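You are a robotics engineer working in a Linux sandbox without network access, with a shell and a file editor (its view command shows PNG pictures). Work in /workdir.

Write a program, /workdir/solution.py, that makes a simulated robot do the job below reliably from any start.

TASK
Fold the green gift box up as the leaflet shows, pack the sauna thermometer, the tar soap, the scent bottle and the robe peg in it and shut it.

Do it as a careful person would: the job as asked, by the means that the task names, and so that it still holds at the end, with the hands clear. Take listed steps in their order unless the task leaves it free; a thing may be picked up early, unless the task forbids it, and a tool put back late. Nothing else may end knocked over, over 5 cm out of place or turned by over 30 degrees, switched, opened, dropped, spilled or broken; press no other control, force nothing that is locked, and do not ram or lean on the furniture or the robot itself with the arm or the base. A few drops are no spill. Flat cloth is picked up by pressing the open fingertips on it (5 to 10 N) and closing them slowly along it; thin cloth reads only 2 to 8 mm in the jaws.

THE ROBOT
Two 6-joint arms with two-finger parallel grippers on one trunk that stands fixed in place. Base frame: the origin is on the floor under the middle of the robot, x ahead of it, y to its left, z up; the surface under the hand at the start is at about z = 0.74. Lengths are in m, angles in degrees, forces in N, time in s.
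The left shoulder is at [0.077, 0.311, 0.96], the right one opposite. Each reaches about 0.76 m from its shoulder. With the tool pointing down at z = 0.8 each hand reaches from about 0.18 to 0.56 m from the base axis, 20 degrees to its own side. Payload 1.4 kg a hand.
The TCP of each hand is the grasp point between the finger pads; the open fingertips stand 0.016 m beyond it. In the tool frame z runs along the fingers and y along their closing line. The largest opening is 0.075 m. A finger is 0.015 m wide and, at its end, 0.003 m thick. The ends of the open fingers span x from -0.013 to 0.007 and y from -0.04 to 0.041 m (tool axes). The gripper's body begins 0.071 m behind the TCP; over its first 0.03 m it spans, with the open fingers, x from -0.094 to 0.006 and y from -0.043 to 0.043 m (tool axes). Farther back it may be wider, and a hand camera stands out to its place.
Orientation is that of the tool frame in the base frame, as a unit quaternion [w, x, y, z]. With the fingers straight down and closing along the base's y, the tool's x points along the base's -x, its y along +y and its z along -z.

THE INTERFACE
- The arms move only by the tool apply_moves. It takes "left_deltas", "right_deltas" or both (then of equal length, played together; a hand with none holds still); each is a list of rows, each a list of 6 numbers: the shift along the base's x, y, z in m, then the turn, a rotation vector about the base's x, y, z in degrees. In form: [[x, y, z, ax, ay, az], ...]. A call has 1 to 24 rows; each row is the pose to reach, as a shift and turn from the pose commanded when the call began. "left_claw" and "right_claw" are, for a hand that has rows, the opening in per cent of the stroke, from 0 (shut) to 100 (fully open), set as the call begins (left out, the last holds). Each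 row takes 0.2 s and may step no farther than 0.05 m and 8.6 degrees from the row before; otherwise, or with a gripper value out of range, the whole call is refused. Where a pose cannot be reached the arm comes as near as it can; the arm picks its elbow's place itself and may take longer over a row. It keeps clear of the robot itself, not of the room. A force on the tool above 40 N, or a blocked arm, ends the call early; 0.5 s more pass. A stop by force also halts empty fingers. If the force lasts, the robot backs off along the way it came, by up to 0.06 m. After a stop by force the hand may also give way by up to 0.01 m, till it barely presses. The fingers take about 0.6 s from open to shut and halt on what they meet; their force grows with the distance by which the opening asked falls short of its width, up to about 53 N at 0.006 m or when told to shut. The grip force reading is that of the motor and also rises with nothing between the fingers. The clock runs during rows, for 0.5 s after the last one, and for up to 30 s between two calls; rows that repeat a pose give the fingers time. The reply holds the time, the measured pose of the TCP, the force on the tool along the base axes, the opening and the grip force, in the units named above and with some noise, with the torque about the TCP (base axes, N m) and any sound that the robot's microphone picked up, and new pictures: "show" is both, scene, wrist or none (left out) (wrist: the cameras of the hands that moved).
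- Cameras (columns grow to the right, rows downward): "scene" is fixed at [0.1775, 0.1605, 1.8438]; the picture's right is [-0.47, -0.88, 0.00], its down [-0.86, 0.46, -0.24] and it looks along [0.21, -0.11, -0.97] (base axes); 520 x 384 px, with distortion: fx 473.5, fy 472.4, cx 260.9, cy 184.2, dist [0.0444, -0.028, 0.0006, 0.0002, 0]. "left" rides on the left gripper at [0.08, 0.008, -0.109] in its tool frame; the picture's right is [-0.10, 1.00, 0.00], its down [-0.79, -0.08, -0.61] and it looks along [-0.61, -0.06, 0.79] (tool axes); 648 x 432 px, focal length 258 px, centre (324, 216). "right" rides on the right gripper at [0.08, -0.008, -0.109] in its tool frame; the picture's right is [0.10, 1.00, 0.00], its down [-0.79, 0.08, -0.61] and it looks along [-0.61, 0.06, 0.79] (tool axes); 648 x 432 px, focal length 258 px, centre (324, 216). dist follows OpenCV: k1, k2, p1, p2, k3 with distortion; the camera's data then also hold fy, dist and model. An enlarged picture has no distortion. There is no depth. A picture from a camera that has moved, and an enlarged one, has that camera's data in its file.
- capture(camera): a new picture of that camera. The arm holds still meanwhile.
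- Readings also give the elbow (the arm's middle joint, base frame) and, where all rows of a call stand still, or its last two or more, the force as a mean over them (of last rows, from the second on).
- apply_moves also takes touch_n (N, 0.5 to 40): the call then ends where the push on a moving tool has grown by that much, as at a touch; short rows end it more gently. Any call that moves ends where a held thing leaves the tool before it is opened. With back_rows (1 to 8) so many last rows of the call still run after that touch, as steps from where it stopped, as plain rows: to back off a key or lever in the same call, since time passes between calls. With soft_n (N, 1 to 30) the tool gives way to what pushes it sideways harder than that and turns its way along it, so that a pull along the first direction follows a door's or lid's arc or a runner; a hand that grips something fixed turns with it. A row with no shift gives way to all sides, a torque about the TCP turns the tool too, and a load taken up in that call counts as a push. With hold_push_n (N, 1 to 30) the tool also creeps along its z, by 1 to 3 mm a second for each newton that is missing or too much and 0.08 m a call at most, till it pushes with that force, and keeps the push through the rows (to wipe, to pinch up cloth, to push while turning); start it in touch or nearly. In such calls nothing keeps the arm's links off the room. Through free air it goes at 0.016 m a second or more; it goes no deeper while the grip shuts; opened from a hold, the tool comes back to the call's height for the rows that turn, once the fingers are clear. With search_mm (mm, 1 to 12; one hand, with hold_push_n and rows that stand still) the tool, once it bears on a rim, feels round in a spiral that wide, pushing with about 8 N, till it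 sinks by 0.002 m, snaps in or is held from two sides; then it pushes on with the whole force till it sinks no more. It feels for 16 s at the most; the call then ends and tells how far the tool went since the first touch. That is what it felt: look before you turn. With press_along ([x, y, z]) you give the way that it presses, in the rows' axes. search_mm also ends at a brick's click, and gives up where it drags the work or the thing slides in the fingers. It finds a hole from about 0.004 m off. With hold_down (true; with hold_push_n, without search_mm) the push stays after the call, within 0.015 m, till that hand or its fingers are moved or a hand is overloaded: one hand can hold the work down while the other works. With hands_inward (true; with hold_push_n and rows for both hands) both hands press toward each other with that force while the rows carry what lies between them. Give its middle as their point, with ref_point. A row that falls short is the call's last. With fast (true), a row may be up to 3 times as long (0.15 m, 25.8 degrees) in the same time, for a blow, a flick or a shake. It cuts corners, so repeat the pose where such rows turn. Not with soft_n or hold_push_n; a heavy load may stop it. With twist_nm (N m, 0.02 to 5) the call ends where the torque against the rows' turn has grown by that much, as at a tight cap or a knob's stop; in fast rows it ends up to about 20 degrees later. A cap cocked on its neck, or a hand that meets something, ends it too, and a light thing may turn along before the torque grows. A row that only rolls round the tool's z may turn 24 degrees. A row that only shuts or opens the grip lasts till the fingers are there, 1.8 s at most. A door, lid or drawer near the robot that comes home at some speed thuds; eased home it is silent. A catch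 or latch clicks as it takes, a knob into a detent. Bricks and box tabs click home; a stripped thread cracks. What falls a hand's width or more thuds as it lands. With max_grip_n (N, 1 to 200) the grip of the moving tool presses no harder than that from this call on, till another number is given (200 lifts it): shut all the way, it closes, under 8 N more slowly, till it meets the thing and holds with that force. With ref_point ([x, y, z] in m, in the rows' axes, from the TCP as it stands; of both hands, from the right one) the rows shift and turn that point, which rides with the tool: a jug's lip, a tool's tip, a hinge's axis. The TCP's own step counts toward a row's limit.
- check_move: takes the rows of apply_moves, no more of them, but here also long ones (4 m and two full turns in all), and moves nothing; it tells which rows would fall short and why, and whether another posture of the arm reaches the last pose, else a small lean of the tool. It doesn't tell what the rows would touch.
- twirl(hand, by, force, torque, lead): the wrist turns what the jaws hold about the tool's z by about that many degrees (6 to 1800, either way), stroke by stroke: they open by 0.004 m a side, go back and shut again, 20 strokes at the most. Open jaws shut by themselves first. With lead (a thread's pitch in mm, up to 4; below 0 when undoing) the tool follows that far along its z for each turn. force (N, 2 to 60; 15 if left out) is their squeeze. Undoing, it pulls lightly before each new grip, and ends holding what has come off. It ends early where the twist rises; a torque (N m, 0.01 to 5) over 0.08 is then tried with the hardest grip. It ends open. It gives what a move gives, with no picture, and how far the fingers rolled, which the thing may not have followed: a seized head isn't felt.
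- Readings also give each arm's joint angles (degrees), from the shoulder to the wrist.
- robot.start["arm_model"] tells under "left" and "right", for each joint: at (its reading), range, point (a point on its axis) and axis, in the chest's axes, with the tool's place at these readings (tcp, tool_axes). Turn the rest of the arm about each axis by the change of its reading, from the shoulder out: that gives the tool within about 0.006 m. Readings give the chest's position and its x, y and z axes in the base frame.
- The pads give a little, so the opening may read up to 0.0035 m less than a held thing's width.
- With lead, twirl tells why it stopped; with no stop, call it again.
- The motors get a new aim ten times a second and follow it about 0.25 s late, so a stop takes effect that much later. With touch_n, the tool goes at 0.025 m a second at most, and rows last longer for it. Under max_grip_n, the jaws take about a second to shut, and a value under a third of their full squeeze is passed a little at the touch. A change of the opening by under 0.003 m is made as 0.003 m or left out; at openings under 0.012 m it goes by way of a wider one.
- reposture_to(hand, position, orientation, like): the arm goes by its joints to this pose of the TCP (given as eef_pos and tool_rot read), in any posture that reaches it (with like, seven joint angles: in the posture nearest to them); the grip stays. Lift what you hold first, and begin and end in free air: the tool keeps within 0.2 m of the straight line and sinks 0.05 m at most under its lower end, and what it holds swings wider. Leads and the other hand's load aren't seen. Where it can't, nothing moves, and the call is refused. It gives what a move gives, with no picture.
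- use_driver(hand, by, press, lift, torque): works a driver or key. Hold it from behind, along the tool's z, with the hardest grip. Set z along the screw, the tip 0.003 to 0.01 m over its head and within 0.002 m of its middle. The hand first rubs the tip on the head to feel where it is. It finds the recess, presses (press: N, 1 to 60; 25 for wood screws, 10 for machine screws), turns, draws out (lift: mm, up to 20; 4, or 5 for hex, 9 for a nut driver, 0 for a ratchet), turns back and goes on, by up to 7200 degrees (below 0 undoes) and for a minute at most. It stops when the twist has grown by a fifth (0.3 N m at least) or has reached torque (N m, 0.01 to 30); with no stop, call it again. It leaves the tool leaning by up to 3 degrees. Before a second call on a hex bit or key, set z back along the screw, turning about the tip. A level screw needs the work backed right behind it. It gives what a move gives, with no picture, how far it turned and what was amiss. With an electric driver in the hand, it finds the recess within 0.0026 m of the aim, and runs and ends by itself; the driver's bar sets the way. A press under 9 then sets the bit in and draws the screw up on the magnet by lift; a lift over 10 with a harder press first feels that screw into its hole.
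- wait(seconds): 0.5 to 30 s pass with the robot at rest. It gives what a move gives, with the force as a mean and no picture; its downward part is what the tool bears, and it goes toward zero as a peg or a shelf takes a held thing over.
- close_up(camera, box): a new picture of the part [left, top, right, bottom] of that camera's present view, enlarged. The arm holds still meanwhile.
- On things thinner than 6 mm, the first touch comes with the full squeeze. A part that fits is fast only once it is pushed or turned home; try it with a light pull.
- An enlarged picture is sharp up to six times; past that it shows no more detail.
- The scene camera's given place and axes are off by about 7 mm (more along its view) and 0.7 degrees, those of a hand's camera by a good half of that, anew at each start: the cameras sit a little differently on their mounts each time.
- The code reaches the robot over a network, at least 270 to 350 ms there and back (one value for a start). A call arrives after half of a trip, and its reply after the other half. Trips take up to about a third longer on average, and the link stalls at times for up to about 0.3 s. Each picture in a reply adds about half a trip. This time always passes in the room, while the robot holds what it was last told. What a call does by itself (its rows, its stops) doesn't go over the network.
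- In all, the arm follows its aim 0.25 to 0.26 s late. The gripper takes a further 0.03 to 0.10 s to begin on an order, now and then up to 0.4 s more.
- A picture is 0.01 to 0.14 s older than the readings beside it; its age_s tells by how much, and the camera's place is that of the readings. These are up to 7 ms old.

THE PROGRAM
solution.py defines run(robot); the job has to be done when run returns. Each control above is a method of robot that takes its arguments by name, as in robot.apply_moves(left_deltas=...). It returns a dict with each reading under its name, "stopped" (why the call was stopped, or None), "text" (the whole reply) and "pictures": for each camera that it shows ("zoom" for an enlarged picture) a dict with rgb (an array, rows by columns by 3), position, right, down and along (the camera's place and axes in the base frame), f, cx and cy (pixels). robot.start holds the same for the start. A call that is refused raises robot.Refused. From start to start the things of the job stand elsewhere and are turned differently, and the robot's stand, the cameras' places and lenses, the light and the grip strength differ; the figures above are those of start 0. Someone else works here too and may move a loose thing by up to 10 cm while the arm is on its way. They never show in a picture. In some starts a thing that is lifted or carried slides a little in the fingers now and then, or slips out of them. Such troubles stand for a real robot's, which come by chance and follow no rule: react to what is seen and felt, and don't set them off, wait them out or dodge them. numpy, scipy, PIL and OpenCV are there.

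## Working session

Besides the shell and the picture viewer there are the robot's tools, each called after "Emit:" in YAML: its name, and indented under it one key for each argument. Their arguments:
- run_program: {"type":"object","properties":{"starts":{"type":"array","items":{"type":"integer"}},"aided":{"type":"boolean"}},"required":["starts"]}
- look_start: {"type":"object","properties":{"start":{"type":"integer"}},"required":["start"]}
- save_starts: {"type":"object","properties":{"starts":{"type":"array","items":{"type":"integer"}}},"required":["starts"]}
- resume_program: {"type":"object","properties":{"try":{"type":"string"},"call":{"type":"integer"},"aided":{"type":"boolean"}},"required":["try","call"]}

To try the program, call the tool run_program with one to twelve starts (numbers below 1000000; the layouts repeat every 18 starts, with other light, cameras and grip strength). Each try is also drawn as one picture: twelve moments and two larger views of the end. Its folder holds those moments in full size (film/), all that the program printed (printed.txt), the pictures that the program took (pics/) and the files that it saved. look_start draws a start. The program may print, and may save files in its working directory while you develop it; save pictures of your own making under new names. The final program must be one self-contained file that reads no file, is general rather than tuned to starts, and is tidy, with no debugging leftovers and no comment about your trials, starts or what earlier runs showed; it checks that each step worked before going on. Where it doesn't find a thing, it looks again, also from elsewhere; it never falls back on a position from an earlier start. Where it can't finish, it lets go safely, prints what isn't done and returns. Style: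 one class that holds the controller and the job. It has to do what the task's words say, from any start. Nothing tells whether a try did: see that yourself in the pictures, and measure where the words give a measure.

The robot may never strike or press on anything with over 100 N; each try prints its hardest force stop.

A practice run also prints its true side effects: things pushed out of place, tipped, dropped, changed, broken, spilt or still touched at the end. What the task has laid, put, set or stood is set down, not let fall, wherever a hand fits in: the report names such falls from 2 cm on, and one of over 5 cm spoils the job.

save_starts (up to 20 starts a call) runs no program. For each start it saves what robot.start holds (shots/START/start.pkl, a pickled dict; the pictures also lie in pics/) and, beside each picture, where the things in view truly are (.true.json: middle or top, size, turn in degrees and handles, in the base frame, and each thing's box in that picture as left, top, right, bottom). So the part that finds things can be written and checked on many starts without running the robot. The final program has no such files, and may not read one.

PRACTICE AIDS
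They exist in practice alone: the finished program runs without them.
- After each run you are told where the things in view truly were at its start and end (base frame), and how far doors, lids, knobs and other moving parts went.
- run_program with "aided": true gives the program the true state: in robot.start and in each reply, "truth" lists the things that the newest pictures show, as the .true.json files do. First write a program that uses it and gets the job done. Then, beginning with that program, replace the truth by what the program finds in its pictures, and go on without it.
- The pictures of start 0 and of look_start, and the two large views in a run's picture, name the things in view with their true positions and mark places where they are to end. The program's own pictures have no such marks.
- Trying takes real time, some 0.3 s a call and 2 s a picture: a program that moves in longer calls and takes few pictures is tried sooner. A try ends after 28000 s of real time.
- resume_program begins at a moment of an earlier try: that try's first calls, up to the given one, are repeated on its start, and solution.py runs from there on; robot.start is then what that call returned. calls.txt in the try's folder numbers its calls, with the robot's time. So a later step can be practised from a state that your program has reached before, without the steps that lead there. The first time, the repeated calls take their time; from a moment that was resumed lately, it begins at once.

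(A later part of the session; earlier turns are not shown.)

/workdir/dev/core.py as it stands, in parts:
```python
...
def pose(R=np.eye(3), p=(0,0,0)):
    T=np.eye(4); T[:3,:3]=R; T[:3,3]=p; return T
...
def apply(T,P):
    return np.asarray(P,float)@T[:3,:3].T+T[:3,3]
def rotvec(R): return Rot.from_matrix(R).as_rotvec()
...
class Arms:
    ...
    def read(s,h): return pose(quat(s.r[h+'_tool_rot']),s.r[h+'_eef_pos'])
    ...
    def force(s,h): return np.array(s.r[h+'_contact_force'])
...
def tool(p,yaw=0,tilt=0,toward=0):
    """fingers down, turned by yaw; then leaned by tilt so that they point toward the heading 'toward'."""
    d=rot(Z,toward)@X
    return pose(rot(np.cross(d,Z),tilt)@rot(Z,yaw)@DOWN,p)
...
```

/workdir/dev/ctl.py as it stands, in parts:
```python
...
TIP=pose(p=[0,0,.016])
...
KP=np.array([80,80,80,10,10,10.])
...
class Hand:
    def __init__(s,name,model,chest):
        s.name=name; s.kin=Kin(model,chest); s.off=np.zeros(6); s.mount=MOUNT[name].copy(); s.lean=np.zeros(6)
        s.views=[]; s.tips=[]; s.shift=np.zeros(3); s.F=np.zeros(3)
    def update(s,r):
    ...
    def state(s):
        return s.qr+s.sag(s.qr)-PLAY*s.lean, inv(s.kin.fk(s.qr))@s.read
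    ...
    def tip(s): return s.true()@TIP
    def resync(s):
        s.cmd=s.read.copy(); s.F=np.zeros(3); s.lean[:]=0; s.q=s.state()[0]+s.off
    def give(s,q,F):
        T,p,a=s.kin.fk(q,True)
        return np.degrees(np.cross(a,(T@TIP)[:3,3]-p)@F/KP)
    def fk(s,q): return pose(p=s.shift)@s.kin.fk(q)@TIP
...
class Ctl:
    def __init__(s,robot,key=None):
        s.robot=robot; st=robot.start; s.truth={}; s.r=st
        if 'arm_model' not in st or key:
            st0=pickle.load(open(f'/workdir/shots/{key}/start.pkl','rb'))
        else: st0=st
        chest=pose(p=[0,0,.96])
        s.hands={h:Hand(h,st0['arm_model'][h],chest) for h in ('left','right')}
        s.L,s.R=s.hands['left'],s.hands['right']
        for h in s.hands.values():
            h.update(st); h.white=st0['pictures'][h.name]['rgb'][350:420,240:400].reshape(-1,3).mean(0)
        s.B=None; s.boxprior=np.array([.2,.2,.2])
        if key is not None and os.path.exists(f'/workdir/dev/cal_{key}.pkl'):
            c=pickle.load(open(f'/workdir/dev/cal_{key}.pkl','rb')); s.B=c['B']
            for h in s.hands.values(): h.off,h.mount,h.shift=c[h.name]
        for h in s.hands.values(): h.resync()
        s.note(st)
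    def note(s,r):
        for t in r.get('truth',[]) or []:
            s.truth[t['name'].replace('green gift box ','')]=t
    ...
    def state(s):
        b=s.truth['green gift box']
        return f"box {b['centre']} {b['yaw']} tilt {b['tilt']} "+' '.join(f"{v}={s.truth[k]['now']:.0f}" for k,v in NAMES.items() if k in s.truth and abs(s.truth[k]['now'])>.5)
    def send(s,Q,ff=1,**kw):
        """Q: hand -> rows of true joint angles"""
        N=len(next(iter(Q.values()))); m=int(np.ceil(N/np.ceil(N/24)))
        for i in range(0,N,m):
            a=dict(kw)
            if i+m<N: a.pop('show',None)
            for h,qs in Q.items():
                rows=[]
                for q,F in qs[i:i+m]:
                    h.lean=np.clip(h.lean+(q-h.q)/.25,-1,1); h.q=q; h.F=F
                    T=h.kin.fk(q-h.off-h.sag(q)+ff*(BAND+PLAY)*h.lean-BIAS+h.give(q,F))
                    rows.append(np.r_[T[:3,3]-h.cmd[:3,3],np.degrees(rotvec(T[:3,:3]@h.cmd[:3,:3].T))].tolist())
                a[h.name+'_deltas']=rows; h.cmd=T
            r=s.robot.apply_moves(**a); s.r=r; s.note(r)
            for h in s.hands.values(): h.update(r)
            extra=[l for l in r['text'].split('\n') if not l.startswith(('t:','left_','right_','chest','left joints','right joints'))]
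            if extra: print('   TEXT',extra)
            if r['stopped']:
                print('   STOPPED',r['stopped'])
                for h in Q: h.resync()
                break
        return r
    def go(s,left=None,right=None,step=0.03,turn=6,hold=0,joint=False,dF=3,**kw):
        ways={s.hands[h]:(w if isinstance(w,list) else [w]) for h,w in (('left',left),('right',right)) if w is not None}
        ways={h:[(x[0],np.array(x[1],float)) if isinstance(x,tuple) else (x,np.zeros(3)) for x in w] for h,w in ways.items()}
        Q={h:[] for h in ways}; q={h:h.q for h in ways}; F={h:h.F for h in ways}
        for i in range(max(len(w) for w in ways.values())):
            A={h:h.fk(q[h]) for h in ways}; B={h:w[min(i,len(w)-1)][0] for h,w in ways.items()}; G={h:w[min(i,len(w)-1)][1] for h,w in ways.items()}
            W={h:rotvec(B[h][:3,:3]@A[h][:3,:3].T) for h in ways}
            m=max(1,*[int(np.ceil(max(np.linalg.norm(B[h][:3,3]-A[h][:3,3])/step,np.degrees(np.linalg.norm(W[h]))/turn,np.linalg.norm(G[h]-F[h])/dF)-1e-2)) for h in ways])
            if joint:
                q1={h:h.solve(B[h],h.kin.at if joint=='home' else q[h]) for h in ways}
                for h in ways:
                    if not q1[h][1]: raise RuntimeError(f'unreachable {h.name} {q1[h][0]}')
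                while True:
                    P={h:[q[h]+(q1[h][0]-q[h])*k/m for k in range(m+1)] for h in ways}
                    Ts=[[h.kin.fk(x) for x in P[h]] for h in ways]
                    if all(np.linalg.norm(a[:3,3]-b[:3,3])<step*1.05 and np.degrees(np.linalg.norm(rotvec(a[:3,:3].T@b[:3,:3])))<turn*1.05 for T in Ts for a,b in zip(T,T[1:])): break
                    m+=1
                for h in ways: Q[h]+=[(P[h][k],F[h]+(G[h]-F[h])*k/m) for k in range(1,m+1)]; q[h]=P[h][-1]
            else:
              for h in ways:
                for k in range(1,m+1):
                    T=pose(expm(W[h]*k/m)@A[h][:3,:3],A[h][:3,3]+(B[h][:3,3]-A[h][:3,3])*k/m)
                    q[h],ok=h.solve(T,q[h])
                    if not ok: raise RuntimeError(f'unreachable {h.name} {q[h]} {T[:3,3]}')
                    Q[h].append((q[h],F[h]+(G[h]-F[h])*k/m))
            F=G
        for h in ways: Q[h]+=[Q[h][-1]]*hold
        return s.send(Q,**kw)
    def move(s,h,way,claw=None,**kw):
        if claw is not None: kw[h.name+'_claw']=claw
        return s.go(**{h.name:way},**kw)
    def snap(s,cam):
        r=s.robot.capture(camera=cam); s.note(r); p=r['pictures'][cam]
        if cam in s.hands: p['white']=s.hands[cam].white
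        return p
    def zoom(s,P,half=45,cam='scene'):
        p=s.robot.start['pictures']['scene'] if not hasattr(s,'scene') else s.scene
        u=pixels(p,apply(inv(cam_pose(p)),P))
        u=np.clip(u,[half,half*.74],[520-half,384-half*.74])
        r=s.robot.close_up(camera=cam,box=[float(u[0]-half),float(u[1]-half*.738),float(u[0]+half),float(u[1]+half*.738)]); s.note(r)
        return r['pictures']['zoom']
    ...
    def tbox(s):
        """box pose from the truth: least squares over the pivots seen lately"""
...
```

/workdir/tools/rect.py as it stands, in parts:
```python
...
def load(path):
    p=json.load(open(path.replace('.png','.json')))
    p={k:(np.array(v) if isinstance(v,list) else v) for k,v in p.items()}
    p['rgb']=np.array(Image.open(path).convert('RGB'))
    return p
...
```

View /workdir/view/a.png

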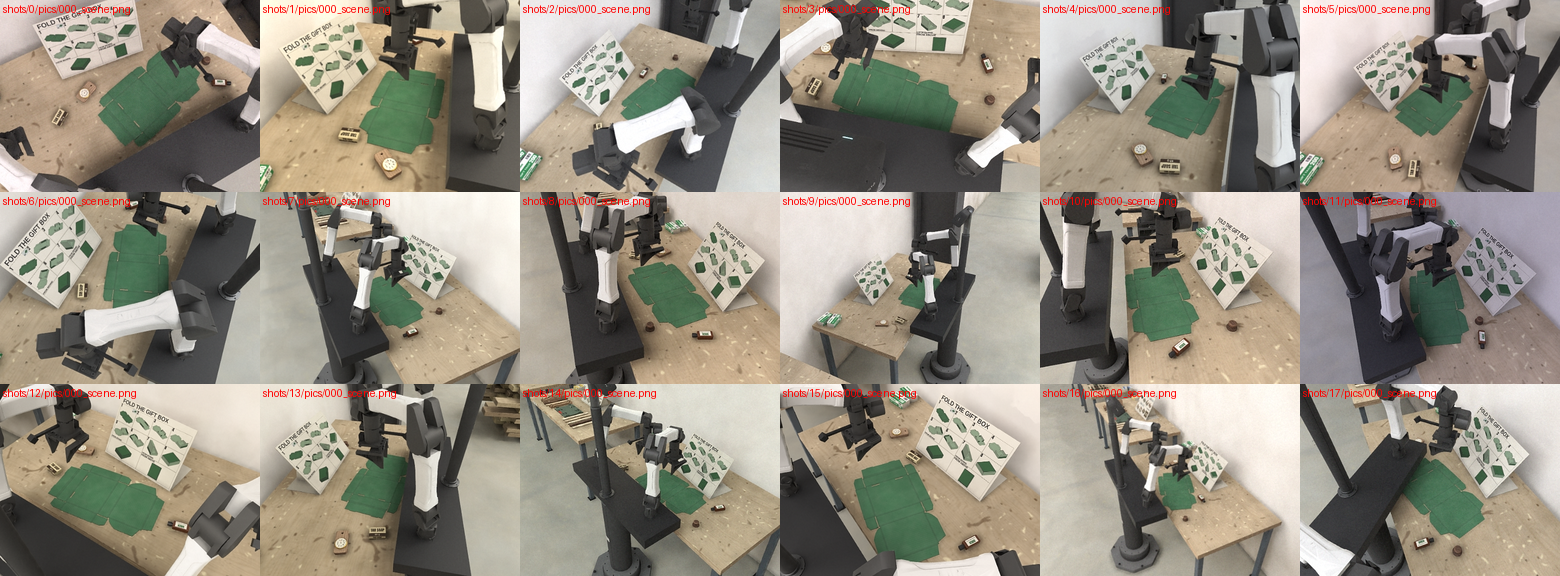

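```bash
cd /workdir; python3 - <<'E'
import re
s=open('dev/ctl.py').read()
s=s.replace("s.F=np.zeros(3)","s.F=np.zeros(6)")
s=s.replace("return np.degrees(np.cross(a,(T@TIP)[:3,3]-p)@F/KP)","return np.degrees((np.cross(a,(T@TIP)[:3,3]-p)@F[:3]+a@F[3:])/KP)")
s=s.replace("(x[0],np.array(x[1],float)) if isinstance(x,tuple) else (x,np.zeros(3))","(x[0],np.r_[x[1],np.cross(x[2]-x[0][:3,3],x[1]) if len(x)>2 else np.zeros(3)]) if isinstance(x,tuple) else (x,np.zeros(6))")
s=s.replace("('t:','left_','right_','chest','left joints','right joints')","('t:','left_','right_','chest','left joints','right joints','stops so far')")
s=s.replace("""                for h in Q: h.resync()
                break
""","""                for h in Q: h.resync()
                break
            for h in Q:
                if h.name+' hand out of reach' in r['text']: h.resync()
""")
open('dev/ctl.py','w').write(s)
E
cat > solution.py <<'E'
import sys; sys.path.insert(0,'/workdir/dev')
from ctl import *
def run(robot):
    C=Ctl(robot,'0'); L,R=C.L,C.R
    def W(x,y,z): return apply(C.B,[x,y,z])
    def V(x,y,z): return C.B[:3,:3]@[x,y,z]
    def rep(tag): 
        T=inv(C.B)@R.tip; w=R.width
        print(tag,'w',round(w*1000,1),'g',C.r['right_finger_force'],'in',(apply(T,[0,w/2,0])*1000).round(1),'out',(apply(T,[0,-w/2,0])*1000).round(1),(R.force@C.B[:3,:3]).round(1),C.state())
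    P=W(0,.278,.003)
    def T(w,t,dz=0): return tool(P+[0,0,dz],14,t,104)@pose(p=[0,-w/2,0])
    C.move(R,T(.055,3,.04),claw=.055/.075*100,joint=True)
    C.zoom(W(0,.25,0),70); rep('above')
    N=[0,0,-12]
    C.move(R,[T(.055,4),(T(.055,4),N,P)],step=.01); rep('down')
    C.move(R,(T(.045,4),N,P),claw=0,max_grip_n=7,hold=4); rep('grip')
    for t in (0,-4,-8,-12,-16):
        C.move(R,(T(R.width,t),N,P),turn=2); rep(f'tilt {t}')
        if R.width<.02: break
    C.zoom(W(0,.28,0.02)); C.snap('right')
    C.move(R,(T(R.width,0),N,P),turn=3); rep('up')
    C.move(R,(T(.05,0),[0,0,-5],P),claw=66,hold=3); rep('open')
    C.zoom(W(0,.28,0.02))
    C.r=robot.wait(seconds=10); C.note(C.r); rep('10s')
E
```

```text
(no output)
```

Emit:
run_program:
  starts: [0]
  aided: true

```text
start 0: the program ran to its end; ended at 28 s after 14 calls; force stops 0; side effects: wj box lid is still touched; picture: runs/016_start0/film.png
truly, at the start (base frame, m): green gift box middle [0.347, 0.009, 0.741], turned -166.0 degrees; sauna thermometer middle [0.52, 0.206, 0.752], turned 115.0 degrees; green gift box inside top [0.348, 0.008, 0.743], turned -166.0 degrees; tar soap middle [0.466, 0.365, 0.752], turned -55.0 degrees; scent bottle middle [0.255, -0.38, 0.752], turned -120.0 degrees; robe peg middle [0.385, -0.379, 0.755], turned 104.0 degrees; green gift box lid middle [0.396, -0.191, 0.741], turned to 0.0 degrees (shut 90.0, open 0.0); green gift box right lid wing middle [0.285, -0.222, 0.741], turned to 0.0 degrees (shut 90.0, open 0.0); green gift box back wall middle [0.372, -0.094, 0.741], turned to -0.0 degrees (shut 90.0, open 0.0); green gift box right back ear middle [0.25, -0.123, 0.741], turned to 0.0 degrees (shut 90.0, open 0.0); green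 gift box lid flap middle [0.419, -0.284, 0.741], turned to 0.0 degrees (shut 90.0, open 0.0); green gift box left lid wing middle [0.509, -0.167, 0.741], turned to 0.0 degrees (shut 90.0, open 0.0); green gift box left back ear middle [0.494, -0.063, 0.741], turned to 0.0 degrees (shut 90.0, open 0.0); green gift box right side middle [0.225, -0.021, 0.741], turned to 0.0 degrees (shut 90.0, open 0.0); green gift box left side middle [0.469, 0.039, 0.741], turned to 0.0 degrees (shut 90.0, open 0.0); green gift box front wall middle [0.322, 0.112, 0.741], turned to -0.0 degrees (shut 90.0, open 0.0)
truly, at the end (base frame, m): green gift box middle [0.348, 0.008, 0.742], turned -166.0 degrees; sauna thermometer middle [0.52, 0.206, 0.752], turned 115.0 degrees; green gift box inside top [0.349, 0.007, 0.743], turned -166.0 degrees; tar soap middle [0.466, 0.365, 0.752], turned -55.0 degrees; scent bottle middle [0.255, -0.38, 0.752], turned -120.0 degrees; robe peg middle [0.385, -0.379, 0.755], turned 104.0 degrees; green gift box lid flap middle [0.419, -0.285, 0.742], turned to 0.1 degrees (shut 90.0, open 0.0); green gift box lid middle [0.397, -0.192, 0.741], turned to -0.0 degrees (shut 90.0, open 0.0); green gift box left lid wing middle [0.51, -0.168, 0.742], turned to 0.1 degrees (shut 90.0, open 0.0); green gift box right lid wing middle [0.285, -0.222, 0.742], turned to 0.1 degrees (shut 90.0, open 0.0); green gift box back wall middle [0.373, -0.094, 0.742], turned to -0.0 degrees (shut 90.0, open 0.0); green gift box left back ear middle [0.495, -0.064, 0.742], turned to 0.0 degrees (shut 90.0, open 0.0); green gift box right back ear middle [0.251, -0.123, 0.742], turned to 0.1 degrees (shut 90.0, open 0.0); green gift box left side middle [0.47, 0.038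, 0.742], turned to 0.0 degrees (shut 90.0, open 0.0); green gift box right side middle [0.226, -0.021, 0.742], turned to 0.0 degrees (shut 90.0, open 0.0); green gift box inner wall middle [0.31, 0.164, 0.741], turned to 0.0 degrees (shut 90.0, open 0.0)
truly, parts that move: green gift box lid turns from 90 (shut) to 0 (open) degrees: 0 at the start, 0 to 0 on the way, -0 at the end; green gift box right lid wing turns from 90 (shut) to 0 (open) degrees: 0 at the start, 0 to 0.1 on the way, 0.1 at the end; green gift box back wall turns from 90 (shut) to 0 (open) degrees: -0 at the start, -0 to -0 on the way, -0 at the end; green gift box right back ear turns from 90 (shut) to 0 (open) degrees: 0 at the start, 0 to 0.1 on the way, 0.1 at the end; green gift box lid flap turns from 90 (shut) to 0 (open) degrees: 0 at the start, 0 to 8.9 on the way, 0.1 at the end; green gift box left lid wing turns from 90 (shut) to 0 (open) degrees: 0 at the start, 0 to 0.1 on the way, 0.1 at the end; green gift box left back ear turns from 90 (shut) to 0 (open) degrees: 0 at the start, 0 to 0 on the way, 0 at the end; green gift box right side turns from 90 (shut) to 0 (open) degrees: 0 at the start, 0 to 0 on the way, 0 at the end
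above w 55.0 g 0.1 in [  1.  278.1  43. ] out [  0.8 333.   40.1] [ 1.1 -0.4  2.2] box [0.347, 0.009, 0.741] -166.0 tilt 0 
down w 54.6 g 0.0 in [  1.6 279.1   0.3] out [  1.4 333.6  -2.9] [ 1.6 -0.8 12.5] box [0.347, 0.009, 0.741] -166.0 tilt 0 
grip w 41.3 g 6.0 in [  1.3 284.   -0.2] out [  1.3 325.2  -2.4] [-0.6  0.2 10.2] box [0.348, 0.008, 0.741] -166.0 tilt 0 
tilt 0 w 41.3 g 5.2 in [  1.1 283.6   0.1] out [  1.1 324.9   1. ] [-2.8  3.   9.3] box [0.348, 0.008, 0.741] -166.0 tilt 0 flap=5
tilt -4 w 41.0 g 5.0 in [  1.1 283.3  -0.1] out [  1.1 324.1   3.6] [-1.7  2.5  9.8] box [0.348, 0.008, 0.741] -166.0 tilt 0 flap=9
tilt -8 w 36.7 g 0.0 in [  1.2 283.3   0.2] out [  1.3 319.5   5.7] [1.4 2.3 7.2] box [0.348, 0.007, 0.741] -166.0 tilt 0 
tilt -12 w 17.9 g 0.1 in [  0.8 287.    0.7] out [  0.9 304.5   4.3] [-1.9  0.5  8. ] box [0.349, 0.005, 0.741] -166.0 tilt 0 
up w 0.0 g 0.5 in [  0.2 292.3  -0.1] out [  0.2 292.3  -0.1] [ 0.8 -0.3 11. ] box [0.35, 0.002, 0.741] -166.0 tilt 0 
open w 49.5 g 0.0 in [  0.2 282.7   0.6] out [ -0.  332.2   1.5] [ 2.6 -0.6  3.7] box [0.348, 0.008, 0.742] -166.0 tilt 0 
10s w 49.5 g 0.1 in [  0.2 282.7   0.6] out [ -0.  332.2   1.5] [ 2.6 -0.6  3.7] box [0.348, 0.008, 0.742] -166.0 tilt 0
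```

```bash
cd /workdir; cat > solution.py <<'E'
import sys; sys.path.insert(0,'/workdir/dev')
from ctl import *
def run(robot):
    C=Ctl(robot,'0'); L,R=C.L,C.R
    def W(x,y,z): return apply(C.B,[x,y,z])
    def V(x,y,z): return C.B[:3,:3]@[x,y,z]
    def rep(tag): 
        T=inv(C.B)@R.tip; w=R.width
        print(tag,'w',round(w*1000,1),'g',C.r['right_finger_force'],'in',(apply(T,[0,w/2,0])*1000).round(1),'out',(apply(T,[0,-w/2,0])*1000).round(1),(R.force@C.B[:3,:3]).round(1),C.state())
    def T(w,t,dz=0): return tool(P+[0,0,dz],14,t,104)@pose(p=[0,-w/2,0])
    P=W(0,.272,.003)
    C.move(R,T(.058,3,.04),claw=.058/.075*100,joint=True)
    C.zoom(W(0,.25,0),70)
    for g in (10,14,20):
        C.B=C.tbox(); P=W(0,.272,.003)
        C.move(R,T(.058,3,.02),claw=.058/.075*100,max_grip_n=200); rep(f'above {g}')
        N=[0,0,-15]
        C.move(R,[T(.058,4),(T(.058,4),N,P)],step=.01); rep('down')
        C.move(R,(T(.048,4),N,P),claw=0,max_grip_n=g,hold=2); rep('grip')
        for t in (-3,-10,-17):
            C.move(R,(T(R.width-.002,t),N,P),turn=4); rep(f'tilt {t}')
            if R.width<.02: break
        if C.truth['lid flap']['now']>20: break
    C.zoom(W(0,.28,0.02)); C.snap('right')
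    C.move(R,(T(R.width,0),N,P),turn=3); rep('up')
    C.move(R,(T(.05,0),[0,0,-5],P),claw=66,hold=3); rep('open')
    C.zoom(W(0,.28,0.02))
    C.r=robot.wait(seconds=10); C.note(C.r); rep('10s')
E
```

```text
(no output)
```

Emit:
run_program:
  starts: [0]
  aided: true

```text
start 0: the program ran to its end; ended at 48 s after 26 calls; force stops 0; side effects: wj box lid is still touched; picture: runs/017_start0/film.png
truly, at the start (base frame, m): green gift box middle [0.347, 0.009, 0.741], turned -166.0 degrees; sauna thermometer middle [0.52, 0.206, 0.752], turned 115.0 degrees; green gift box inside top [0.348, 0.008, 0.743], turned -166.0 degrees; tar soap middle [0.466, 0.365, 0.752], turned -55.0 degrees; scent bottle middle [0.255, -0.38, 0.752], turned -120.0 degrees; robe peg middle [0.385, -0.379, 0.755], turned 104.0 degrees; green gift box lid middle [0.396, -0.191, 0.741], turned to 0.0 degrees (shut 90.0, open 0.0); green gift box right lid wing middle [0.285, -0.222, 0.741], turned to 0.0 degrees (shut 90.0, open 0.0); green gift box back wall middle [0.372, -0.094, 0.741], turned to -0.0 degrees (shut 90.0, open 0.0); green gift box right back ear middle [0.25, -0.123, 0.741], turned to 0.0 degrees (shut 90.0, open 0.0); green gift box lid flap middle [0.419, -0.284, 0.741], turned to 0.0 degrees (shut 90.0, open 0.0); green gift box left lid wing middle [0.509, -0.167, 0.741], turned to 0.0 degrees (shut 90.0, open 0.0); green gift box left back ear middle [0.494, -0.063, 0.741], turned to 0.0 degrees (shut 90.0, open 0.0); green gift box right side middle [0.225, -0.021, 0.741], turned to 0.0 degrees (shut 90.0, open 0.0); green gift box left side middle [0.469, 0.039, 0.741], turned to 0.0 degrees (shut 90.0, open 0.0); green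 gift box front wall middle [0.322, 0.112, 0.741], turned to -0.0 degrees (shut 90.0, open 0.0)
truly, at the end (base frame, m): green gift box middle [0.35, 0.007, 0.741], turned -167.0 degrees; sauna thermometer middle [0.52, 0.206, 0.752], turned 115.0 degrees; green gift box inside top [0.35, 0.006, 0.743], turned -167.0 degrees; tar soap middle [0.466, 0.365, 0.752], turned -55.0 degrees; scent bottle middle [0.255, -0.38, 0.752], turned -120.0 degrees; robe peg middle [0.385, -0.379, 0.755], turned 104.0 degrees; green gift box lid flap middle [0.42, -0.287, 0.744], turned to 6.3 degrees (shut 90.0, open 0.0); green gift box lid middle [0.397, -0.193, 0.742], turned to -0.1 degrees (shut 90.0, open 0.0); green gift box left lid wing middle [0.51, -0.17, 0.742], turned to 0.1 degrees (shut 90.0, open 0.0); green gift box right lid wing middle [0.286, -0.223, 0.742], turned to 0.4 degrees (shut 90.0, open 0.0); green gift box back wall middle [0.374, -0.096, 0.742], turned to 0.1 degrees (shut 90.0, open 0.0); green gift box left back ear middle [0.496, -0.066, 0.742], turned to 0.1 degrees (shut 90.0, open 0.0); green gift box right back ear middle [0.252, -0.124, 0.742], turned to 0.0 degrees (shut 90.0, open 0.0); green gift box left side middle [0.472, 0.036, 0.742], turned to 0.0 degrees (shut 90.0, open 0.0); green gift box right side middle [0.227, -0.022, 0.742], turned to 0.0 degrees (shut 90.0, open 0.0); green gift box inner wall middle [0.313, 0.163, 0.742], turned to 0.0 degrees (shut 90.0, open 0.0)
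truly, parts that move: green gift box lid turns from 90 (shut) to 0 (open) degrees: 0 at the start, -0.1 to 0 on the way, -0.1 at the end; green gift box right lid wing turns from 90 (shut) to 0 (open) degrees: 0 at the start, 0 to 0.4 on the way, 0.4 at the end; green gift box back wall turns from 90 (shut) to 0 (open) degrees: -0 at the start, -0 to 0.1 on the way, 0.1 at the end; green gift box right back ear turns from 90 (shut) to 0 (open) degrees: 0 at the start, 0 to 0 on the way, 0 at the end; green gift box lid flap turns from 90 (shut) to 0 (open) degrees: 0 at the start, 0 to 23.1 on the way, 6.3 at the end; green gift box left lid wing turns from 90 (shut) to 0 (open) degrees: 0 at the start, 0 to 0.1 on the way, 0.1 at the end; green gift box left back ear turns from 90 (shut) to 0 (open) degrees: 0 at the start, 0 to 0.1 on the way, 0.1 at the end; green gift box right side turns from 90 (shut) to 0 (open) degrees: 0 at the start, 0 to 0 on the way, 0 at the end
4 -2.4 15.5] box [0.347, 0.009, 0.741] -166.0 tilt 0 
grip w 47.2 g 7.7 in [  1.  279.   -0.6] out [  0.7 326.1  -2.6] [ 3.5  1.9 13.4] box [0.348, 0.007, 0.742] -166.0 tilt 0 flap=1
tilt -3 w 46.8 g 6.3 in [  0.8 278.3  -0.2] out [  0.6 325.    3.3] [-2.5  3.2 11.3] box [0.348, 0.007, 0.742] -166.0 tilt 0 flap=9
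tilt -10 w 29.3 g 0.0 in [  0.4 280.    0.4] out [  0.3 308.9   5.7] [-3.7  0.8  9.6] box [0.349, 0.006, 0.742] -166.0 tilt 0 
tilt -17 w 3.1 g 0.0 in [  0.3 282.3   0.5] out [  0.3 285.3   1.4] [ 0.9  0.6 14.9] box [0.35, 0.003, 0.742] -166.0 tilt 0 
above 14 w 58.1 g 0.1 in [  1.8 271.   20. ] out [  1.2 329.   16.9] [ 2.5 -0.7  0.4] box [0.348, 0.007, 0.742] -166.0 tilt 0 
down w 57.7 g 0.0 in [  1.5 273.9  -0.2] out [  1.  331.5  -3. ] [ 0.4 -3.4 15.4] box [0.348, 0.007, 0.742] -166.0 tilt 0 
grip w 44.5 g 12.4 in [  1.2 278.4  -0.7] out [  0.8 322.9  -2.8] [ 0.7  2.  13. ] box [0.349, 0.004, 0.742] -166.0 tilt 0 flap=1
tilt -3 w 44.1 g 9.3 in [  1.  278.   -0.3] out [  0.8 321.9   2.9] [-3.1  2.6 11.4] box [0.349, 0.004, 0.742] -166.0 tilt 0 flap=9
tilt -10 w 30.4 g 0.1 in [  0.6 280.2   0.3] out [  0.6 310.1   5.9] [-3.4  3.  10.9] box [0.349, 0.005, 0.742] -166.0 tilt 0 
tilt -17 w 10.5 g 0.1 in [  0.3 281.5   0.2] out [  0.4 291.6   3.3] [-0.5  1.2 13.1] box [0.35, 0.003, 0.742] -166.0 tilt 0 
above 20 w 57.7 g 0.0 in [  3.2 271.3  19.3] out [  2.9 329.   16.3] [ 2.7 -0.4  0.6] box [0.348, 0.007, 0.742] -166.0 tilt 0 flap=1
down w 57.3 g 0.0 in [  1.2 273.5   0. ] out [  0.6 330.7  -3. ] [ 0.6 -4.2 15.5] box [0.348, 0.007, 0.742] -166.0 tilt 0 flap=1
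grip w 44.5 g 7.1 in [  0.7 277.8  -0.8] out [  0.4 322.2  -3. ] [-2.4  2.3 12.9] box [0.349, 0.005, 0.742] -166.0 tilt 0 
tilt -3 w 37.1 g 10.5 in [  0.5 283.   -0.2] out [  0.3 320.    2.8] [ 0.5  2.2 11.5] box [0.349, 0.005, 0.742] -166.0 tilt 0 flap=9
tilt -10 w 36.3 g 15.6 in [  0.3 282.6   0.2] out [  0.2 318.1   7.6] [1.5 4.2 9.9] box [0.349, 0.005, 0.742] -166.0 tilt 0 flap=16
tilt -17 w 36.3 g 15.8 in [  0.3 281.8   0.4] out [  0.1 316.3  11.9] [-0.8  3.6 13.5] box [0.349, 0.005, 0.742] -166.0 tilt 0 flap=23
up w 36.3 g 15.8 in [  0.1 282.1  -0.2] out [ -0.2 318.4   1.4] [ 2.3  0.7 12.3] box [0.349, 0.005, 0.742] -166.0 tilt 0 flap=6
open w 49.1 g 0.0 in [ -0.7 277.4   0.7] out [ -1.1 326.4   1.6] [ 2.8 -0.2  3.8] box [0.35, 0.007, 0.741] -167.0 tilt 0 flap=6
10s w 49.1 g 0.0 in [ -0.7 277.4   0.7] out [ -1.1 326.4   1.6] [ 2.8 -0.2  3.8] box [0.35, 0.007, 0.741] -167.0 tilt 0 flap=6
```

```bash
cd /workdir
cat > solution.py <<'E'
import sys; sys.path.insert(0,'/workdir/dev')
from ctl import *
def run(robot):
    C=Ctl(robot,'0'); L,R=C.L,C.R
    def W(x,y,z): return apply(C.B,[x,y,z])
    def rep(tag): 
        T=inv(C.B)@R.tip; w=R.width
        print(tag,'w',round(w*1000,1),'g',C.r['right_finger_force'],'in',(apply(T,[0,-w/2,0])*1000).round(1)[[0,2]],'out',(apply(T,[0,w/2,0])*1000).round(1)[[0,2]],(R.force@C.B[:3,:3]).round(0),C.state()[4:])
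    def T(w,t,dz=0): return tool(P+[0,0,dz],104,t,14)@pose(p=[0,w/2,0])
    P=W(.085,0.02,.003)
    C.move(R,T(.072,3,.04),claw=.072/.075*100,joint=True)
    C.zoom(W(0.1,0,0),70); N=[0,0,-15]
    for k,a in enumerate((.016,.01,.007)):
        C.B=C.tbox(); P=W(.1015-a,0.02,.003); th=np.radians(C.truth['right side']['now'])
        w=a+.0485*np.cos(th)
        C.move(R,[T(w+.008,3),(T(w+.008,3),N,P)],step=.01,claw=(w+.008)/.075*100,max_grip_n=200); rep('down')
        C.move(R,(T(w-.004,3),N,P),claw=0,max_grip_n=22,hold=3); rep('grip')
        for t in (-10,-22,-32):
            C.move(R,(T(R.width-.002,t),N,P),turn=4); rep(f'tilt {t}')
            if R.width<.01: break
        if R.width<.01: break
        C.move(R,(T(.07,-32),[0,0,-5],P),claw=93,hold=2); rep('open')
        C.move(R,(T(.07,3),[0,0,-5],P))
    C.zoom(W(.1,0,0.02)); C.snap('right')
    for t in (0,-10,-20,-30,-40):
        C.B=C.tbox(); P=W(.1,0.02,.004)
        C.move(R,(T(.003,t),[0,0,-5],P),claw=0,turn=4,hold=2); rep(f'fold {t}')
        C.move(R,(T(.05,0),[0,0,-5],P),claw=66,hold=1); rep('open')
    C.zoom(W(.1,0,0.02))
    C.r=robot.wait(seconds=20); C.note(C.r); rep('20s')
E
```

```text
(no output)
```

Emit:
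run_program:
  starts: [0]
  aided: true

```text
start 0: the program ran to its end; ended at 51 s after 19 calls; force stops 0; side effects: none; picture: runs/018_start0/film.png
truly, at the start (base frame, m): green gift box middle [0.347, 0.009, 0.741], turned -166.0 degrees; sauna thermometer middle [0.52, 0.206, 0.752], turned 115.0 degrees; green gift box inside top [0.348, 0.008, 0.743], turned -166.0 degrees; tar soap middle [0.466, 0.365, 0.752], turned -55.0 degrees; scent bottle middle [0.255, -0.38, 0.752], turned -120.0 degrees; robe peg middle [0.385, -0.379, 0.755], turned 104.0 degrees; green gift box lid middle [0.396, -0.191, 0.741], turned to 0.0 degrees (shut 90.0, open 0.0); green gift box right lid wing middle [0.285, -0.222, 0.741], turned to 0.0 degrees (shut 90.0, open 0.0); green gift box back wall middle [0.372, -0.094, 0.741], turned to -0.0 degrees (shut 90.0, open 0.0); green gift box right back ear middle [0.25, -0.123, 0.741], turned to 0.0 degrees (shut 90.0, open 0.0); green gift box lid flap middle [0.419, -0.284, 0.741], turned to 0.0 degrees (shut 90.0, open 0.0); green gift box left lid wing middle [0.509, -0.167, 0.741], turned to 0.0 degrees (shut 90.0, open 0.0); green gift box left back ear middle [0.494, -0.063, 0.741], turned to 0.0 degrees (shut 90.0, open 0.0); green gift box right side middle [0.225, -0.021, 0.741], turned to 0.0 degrees (shut 90.0, open 0.0); green gift box left side middle [0.469, 0.039, 0.741], turned to 0.0 degrees (shut 90.0, open 0.0); green gift box front wall middle [0.322, 0.112, 0.741], turned to -0.0 degrees (shut 90.0, open 0.0)
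truly, at the end (base frame, m): green gift box middle [0.346, 0.011, 0.741], turned -167.0 degrees; sauna thermometer middle [0.52, 0.206, 0.752], turned 115.0 degrees; green gift box inside top [0.347, 0.009, 0.743], turned -167.0 degrees; tar soap middle [0.466, 0.365, 0.752], turned -55.0 degrees; scent bottle middle [0.255, -0.38, 0.752], turned -120.0 degrees; robe peg middle [0.385, -0.379, 0.755], turned 104.0 degrees; green gift box right side middle [0.224, -0.018, 0.742], turned to 0.1 degrees (shut 90.0, open 0.0); green gift box right back ear middle [0.249, -0.12, 0.742], turned to 0.2 degrees (shut 90.0, open 0.0); green gift box right front ear middle [0.199, 0.087, 0.742], turned to 0.5 degrees (shut 90.0, open 0.0); green gift box back wall middle [0.371, -0.092, 0.742], turned to 0.0 degrees (shut 90.0, open 0.0); green gift box front wall middle [0.322, 0.114, 0.742], turned to 0.1 degrees (shut 90.0, open 0.0); green gift box right lid wing middle [0.282, -0.219, 0.742], turned to 0.1 degrees (shut 90.0, open 0.0); green gift box wall top middle [0.315, 0.141, 0.742], turned to -0.0 degrees (shut 90.0, open 0.0); green gift box inner wall middle [0.309, 0.167, 0.742], turned to -0.0 degrees (shut 90.0, open 0.0); green gift box lid middle [0.394, -0.19, 0.742], turned to -0.0 degrees (shut 90.0, open 0.0); green gift box left side middle [0.469, 0.04, 0.741], turned to -0.0 degrees (shut 90.0, open 0.0)
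truly, parts that move: green gift box lid turns from 90 (shut) to 0 (open) degrees: 0 at the start, -0.1 to 0 on the way, -0 at the end; green gift box right lid wing turns from 90 (shut) to 0 (open) degrees: 0 at the start, 0 to 0.1 on the way, 0.1 at the end; green gift box back wall turns from 90 (shut) to 0 (open) degrees: -0 at the start, -0 to 0.1 on the way, 0 at the end; green gift box right back ear turns from 90 (shut) to 0 (open) degrees: 0 at the start, 0 to 0.2 on the way, 0.2 at the end; green gift box lid flap turns from 90 (shut) to 0 (open) degrees: 0 at the start, 0 to 0 on the way, 0 at the end; green gift box left lid wing turns from 90 (shut) to 0 (open) degrees: 0 at the start, 0 to 0 on the way, 0 at the end; green gift box left back ear turns from 90 (shut) to 0 (open) degrees: 0 at the start, 0 to 0 on the way, 0 at the end; green gift box right side turns from 90 (shut) to 0 (open) degrees: 0 at the start, 0 to 0.1 on the way, 0.1 at the end
 the arm can: row 1 (row 1: the arm would meet the robot's body; short by 0.011 m and 0.0 degrees)"]
open w 49.1 g 0.0 in [101.9   3.7] out [150.9   5. ] [-1. -1.  5.] [0.346, 0.01, 0.741] -166.0 tilt 0 
fold -10 w 14.8 g 0.0 in [106.3   2.6] out [120.7   5.8] [ 1. -0. 10.] [0.344, 0.011, 0.741] -166.0 tilt 0 
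   TEXT ["right hand out of reach, approached as far as the arm can: row 2 (row 2: the arm would meet the robot's body; short by 0.004 m and 1.0 degrees)", 'stopped in row 3 (right hand): the arm was blocked (hand on something outside); the commanded pose is now the measured one']
   STOPPED stopped in row 3 (right hand): the arm was blocked (hand on something outside); the commanded pose is now the measured one
open w 49.9 g 0.0 in [107.8   4.2] out [156.6  14.6] [2. 2. 1.] [0.344, 0.01, 0.741] -166.0 tilt 0 
fold -20 w 6.2 g 0.1 in [104.3   2.6] out [110.   5.] [1. 0. 4.] [0.343, 0.011, 0.741] -166.0 tilt 0 
   TEXT ["right hand out of reach, approached as far as the arm can: row 4 (row 4: the arm would meet the robot's body; short by 0.004 m and 2.0 degrees)", 'stopped in row 4 (right hand): the arm was blocked (hand on something outside); the commanded pose is now the measured one']
   STOPPED stopped in row 4 (right hand): the arm was blocked (hand on something outside); the commanded pose is now the measured one
open w 49.5 g 0.0 in [104.8   5.2] out [153.4  14.7] [3. 2. 1.] [0.346, 0.011, 0.741] -167.0 tilt 0 
fold -30 w 10.9 g 0.0 in [104.1   2.7] out [113.3   8.5] [ 3. -0.  4.] [0.346, 0.011, 0.741] -167.0 tilt 0 
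   TEXT ['stopped in row 5 (right hand): the arm was blocked (hand on something outside); the commanded pose is now the measured one']
   STOPPED stopped in row 5 (right hand): the arm was blocked (hand on something outside); the commanded pose is now the measured one
open w 49.5 g 0.0 in [106.    4.6] out [153.8  17.4] [3. 2. 1.] [0.346, 0.011, 0.741] -167.0 tilt 0 
fold -40 w 0.0 g 10.2 in [103.8   2.6] out [103.8   2.6] [8. 3. 7.] [0.346, 0.011, 0.741] -167.0 tilt 0 
   TEXT ['stopped in row 7 (right hand): the arm was blocked (hand on something outside); the commanded pose is now the measured one']
   STOPPED stopped in row 7 (right hand): the arm was blocked (hand on something outside); the commanded pose is now the measured one
open w 49.1 g 0.1 in [105.4   5. ] out [153.1  16.5] [3. 3. 1.] [0.346, 0.011, 0.741] -167.0 tilt 0 
20s w 49.1 g 0.1 in [105.4   5. ] out [153.1  16.5] [3. 3. 1.] [0.346, 0.011, 0.741] -167.0 tilt 0
```

```bash
cd /workdir; cat $(ls -d runs/*/ | tail -1)printed.txt | cut -c1-200 | head -22
```

```text
   TEXT ["right hand out of reach, approached as far as the arm can: row 16 (row 16: the arm would meet the robot's body; short by 0.003 m and 1.0 degrees)"]
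   TEXT ["right hand out of reach, approached as far as the arm can: row 1 (row 1: the arm would meet the robot's body; short by 0.011 m and 2.0 degrees)"]
down w 72.2 g 0.0 in [78. 49.] out [149.7  45.7] [0. 1. 2.] [0.347, 0.009, 0.741] -166.0 tilt 0 
   TEXT ["right hand out of reach, approached as far as the arm can: row 1 (row 1: the arm would meet the robot's body; short by 0.022 m and 3.0 degrees)"]
grip w 48.4 g 0.0 in [88.6 48.5] out [136.6  46.2] [-1. -1.  1.] [0.347, 0.009, 0.741] -166.0 tilt 0 
tilt -10 w 6.6 g 0.0 in [111.9   1.8] out [118.4   3.1] [ 2.  3. 17.] [0.344, 0.01, 0.741] -166.0 tilt 0 
fold 0 w 0.0 g 4.1 in [109.3   3.3] out [109.3   3.3] [-2. -1.  5.] [0.343, 0.01, 0.741] -166.0 tilt 0 
   TEXT ["right hand out of reach, approached as far as the arm can: row 1 (row 1: the arm would meet the robot's body; short by 0.011 m and 0.0 degrees)"]
open w 49.1 g 0.0 in [101.9   3.7] out [150.9   5. ] [-1. -1.  5.] [0.346, 0.01, 0.741] -166.0 tilt 0 
fold -10 w 14.8 g 0.0 in [106.3   2.6] out [120.7   5.8] [ 1. -0. 10.] [0.344, 0.011, 0.741] -166.0 tilt 0 
   TEXT ["right hand out of reach, approached as far as the arm can: row 2 (row 2: the arm would meet the robot's body; short by 0.004 m and 1.0 degrees)", 'stopped in row 3 (right hand): the arm was 
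   STOPPED stopped in row 3 (right hand): the arm was blocked (hand on something outside); the commanded pose is now the measured one
open w 49.9 g 0.0 in [107.8   4.2] out [156.6  14.6] [2. 2. 1.] [0.344, 0.01, 0.741] -166.0 tilt 0 
fold -20 w 6.2 g 0.1 in [104.3   2.6] out [110.   5.] [1. 0. 4.] [0.343, 0.011, 0.741] -166.0 tilt 0 
   TEXT ["right hand out of reach, approached as far as the arm can: row 4 (row 4: the arm would meet the robot's body; short by 0.004 m and 2.0 degrees)", 'stopped in row 4 (right hand): the arm was 
   STOPPED stopped in row 4 (right hand): the arm was blocked (hand on something outside); the commanded pose is now the measured one
open w 49.5 g 0.0 in [104.8   5.2] out [153.4  14.7] [3. 2. 1.] [0.346, 0.011, 0.741] -167.0 tilt 0 
fold -30 w 10.9 g 0.0 in [104.1   2.7] out [113.3   8.5] [ 3. -0.  4.] [0.346, 0.011, 0.741] -167.0 tilt 0 
   TEXT ['stopped in row 5 (right hand): the arm was blocked (hand on something outside); the commanded pose is now the measured one']
   STOPPED stopped in row 5 (right hand): the arm was blocked (hand on something outside); the commanded pose is now the measured one
open w 49.5 g 0.0 in [106.    4.6] out [153.8  17.4] [3. 2. 1.] [0.346, 0.011, 0.741] -167.0 tilt 0 
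fold -40 w 0.0 g 10.2 in [103.8   2.6] out [103.8   2.6] [8. 3. 7.] [0.346, 0.011, 0.741] -167.0 tilt 0 
```

View /workdir/runs/018_start0/film.png

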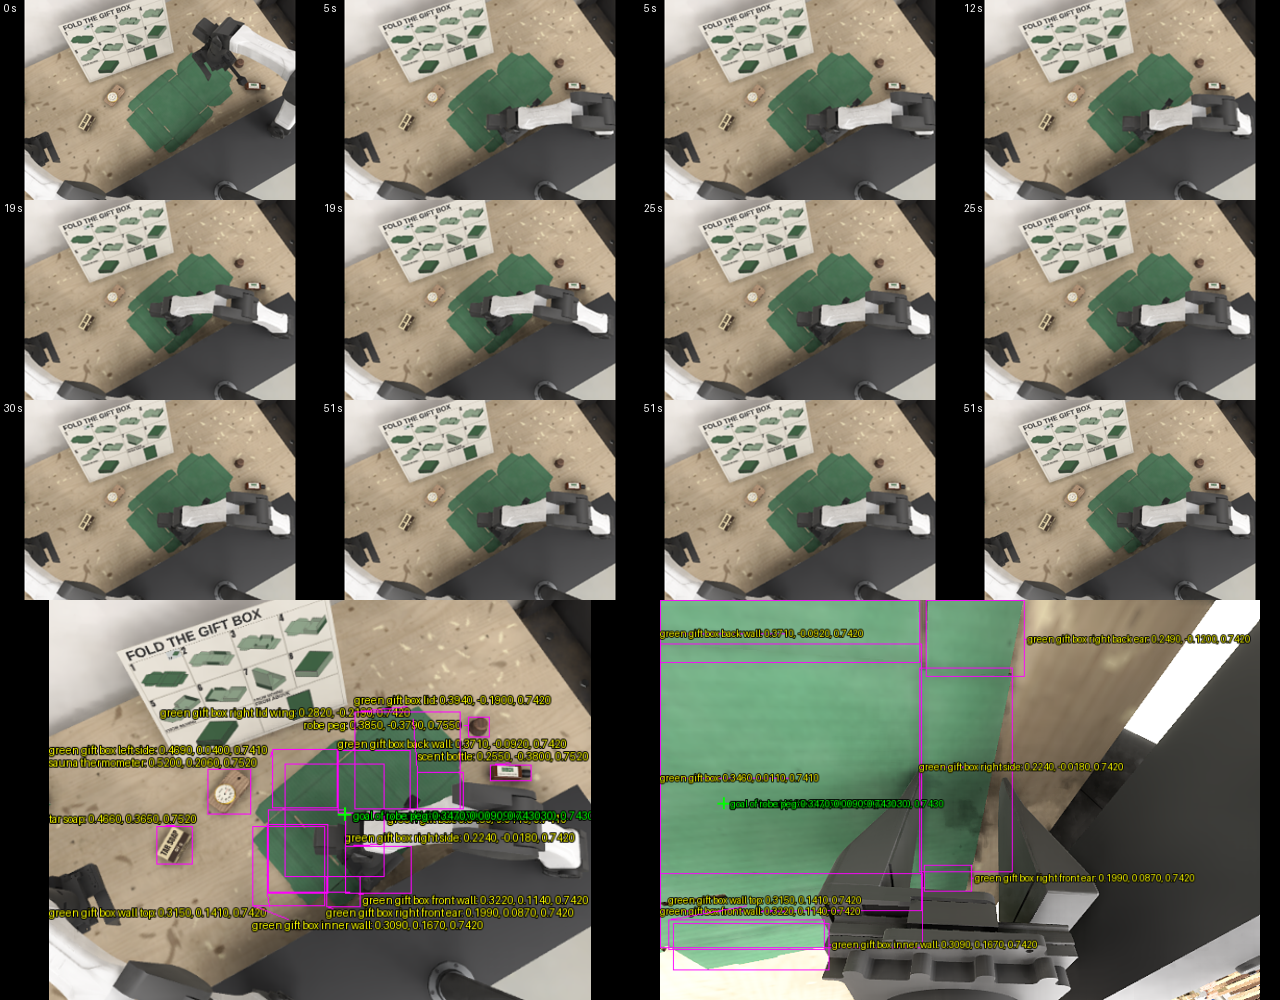

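```bash
cd /workdir; ls runs/018_start0/film; python3 - <<'E'
import pickle,numpy as np
np.set_printoptions(precision=4,suppress=True)
s=pickle.load(open('shots/0/start.pkl','rb'))
for h in ('left','right'):
    m=s['arm_model'][h]
    for k,v in m.items(): print(h,k,np.array(v).tolist())
E
```

```text
00_0s.png
01_5s.png
02_5s.png
03_12s.png
04_19s.png
05_19s.png
06_25s.png
07_25s.png
08_30s.png
09_51s.png
10_51s.png
11_51s.png
left at [-32.41, 24.53, 0.0, 80.79, 74.16, 90.39, -32.18]
left range [[-148.0, 173.0], [-88.0, 118.0], [0.0, 0.0], [2.0, 175.0], [-88.0, 88.0], [2.0, 178.0], [-118.0, 118.0]]
left point [[0.06, 0.3, -0.0409], [0.0769, 0.3107, 0.0], [0.0769, 0.3107, 0.0], [0.1694, 0.3694, 0.2402], [0.3823, 0.5046, 0.2333], [0.4162, 0.5261, 0.1597], [0.383, 0.5053, 0.124]]
left axis [[0.0, 0.0, -1.0], [-0.536, 0.8442, 0.0], [0.0, 0.0, 0.0], [-0.536, 0.8442, 0.0], [-0.536, 0.8442, 0.0], [0.8442, 0.536, 0.0091], [-0.0041, -0.0106, 0.9999]]
left slides [False, False, False, False, False, False, False]
left tcp [0.3395, 0.5066, -0.0071]
left tool_axes [[-1.0, -0.004, -0.0041], [-0.0041, 0.9999, 0.0106], [0.0041, 0.0106, -0.9999]]
right at [19.63, 18.28, 0.0, 89.5, 71.76, 89.56, 19.51]
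right range [[-148.0, 173.0], [-88.0, 118.0], [0.0, 0.0], [2.0, 175.0], [-88.0, 88.0], [2.0, 178.0], [-118.0, 118.0]]
right point [[0.06, -0.3, -0.0409], [0.0788, -0.2933, 0.0], [0.0788, -0.2933, 0.0], [0.1568, -0.2654, 0.2507], [0.3938, -0.1809, 0.233], [0.4316, -0.1675, 0.1593], [0.3946, -0.1804, 0.1237]]
right axis [[0.0, 0.0, 1.0], [-0.3359, 0.9419, 0.0], [0.0, 0.0, 0.0], [-0.3359, 0.9419, 0.0], [-0.3359, 0.9419, 0.0], [-0.9419, -0.3359, -0.008], [0.005, 0.01, -0.9999]]
right slides [False, False, False, False, False, False, False]
right tcp [0.3512, -0.1792, -0.0075]
right tool_axes [[-1.0, -0.002, -0.005], [-0.0021, 0.9999, 0.01], [0.005, 0.01, -0.9999]]
```

```bash
cd /workdir; cat > solution.py <<'E'
import sys,re; sys.path.insert(0,'/workdir/dev')
from ctl import *
def run(robot):
    C=Ctl(robot,'0'); L,R=C.L,C.R
    first=True
    for yaw in (0,45,90,135,-45,-90,-135,180):
      h=R if 0<=yaw else L
      o=[]
      for z in (.86,.84,.82,.80,.78,.76,.74,.72,.70,.68):
        A=h.cmd; y=(-.02 if h is R else .02) if yaw!=180 else .05
        lo,hi=.15,.38
        for it in range(2):
            xs=np.linspace(hi,lo,23)
            Ts=[tool([.38,y,.93],yaw)]+[tool([x,y,z+.016],yaw) for x in xs]
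            if yaw==180: Ts=[tool(T[:3,3],165) for T in Ts]
            r=robot.check_move(**{h.name+'_deltas':[np.r_[T[:3,3]-A[:3,3],np.degrees(rotvec(T[:3,:3]@A[:3,:3].T))].tolist() for T in Ts]})
            if first: print(r.keys(),r['text'][:900]); first=False
            m=re.search(r'row (\d+)',r['text'])
            if not m: hi=lo; break
            k=int(m.group(1))-2
            if k<=0: hi=-1; break
            hi,lo=xs[k-1]+.002,xs[k]-.002
        o.append(round(float(hi-.16)*1000))
      print(yaw,o)
E
```

```text
(no output)
```

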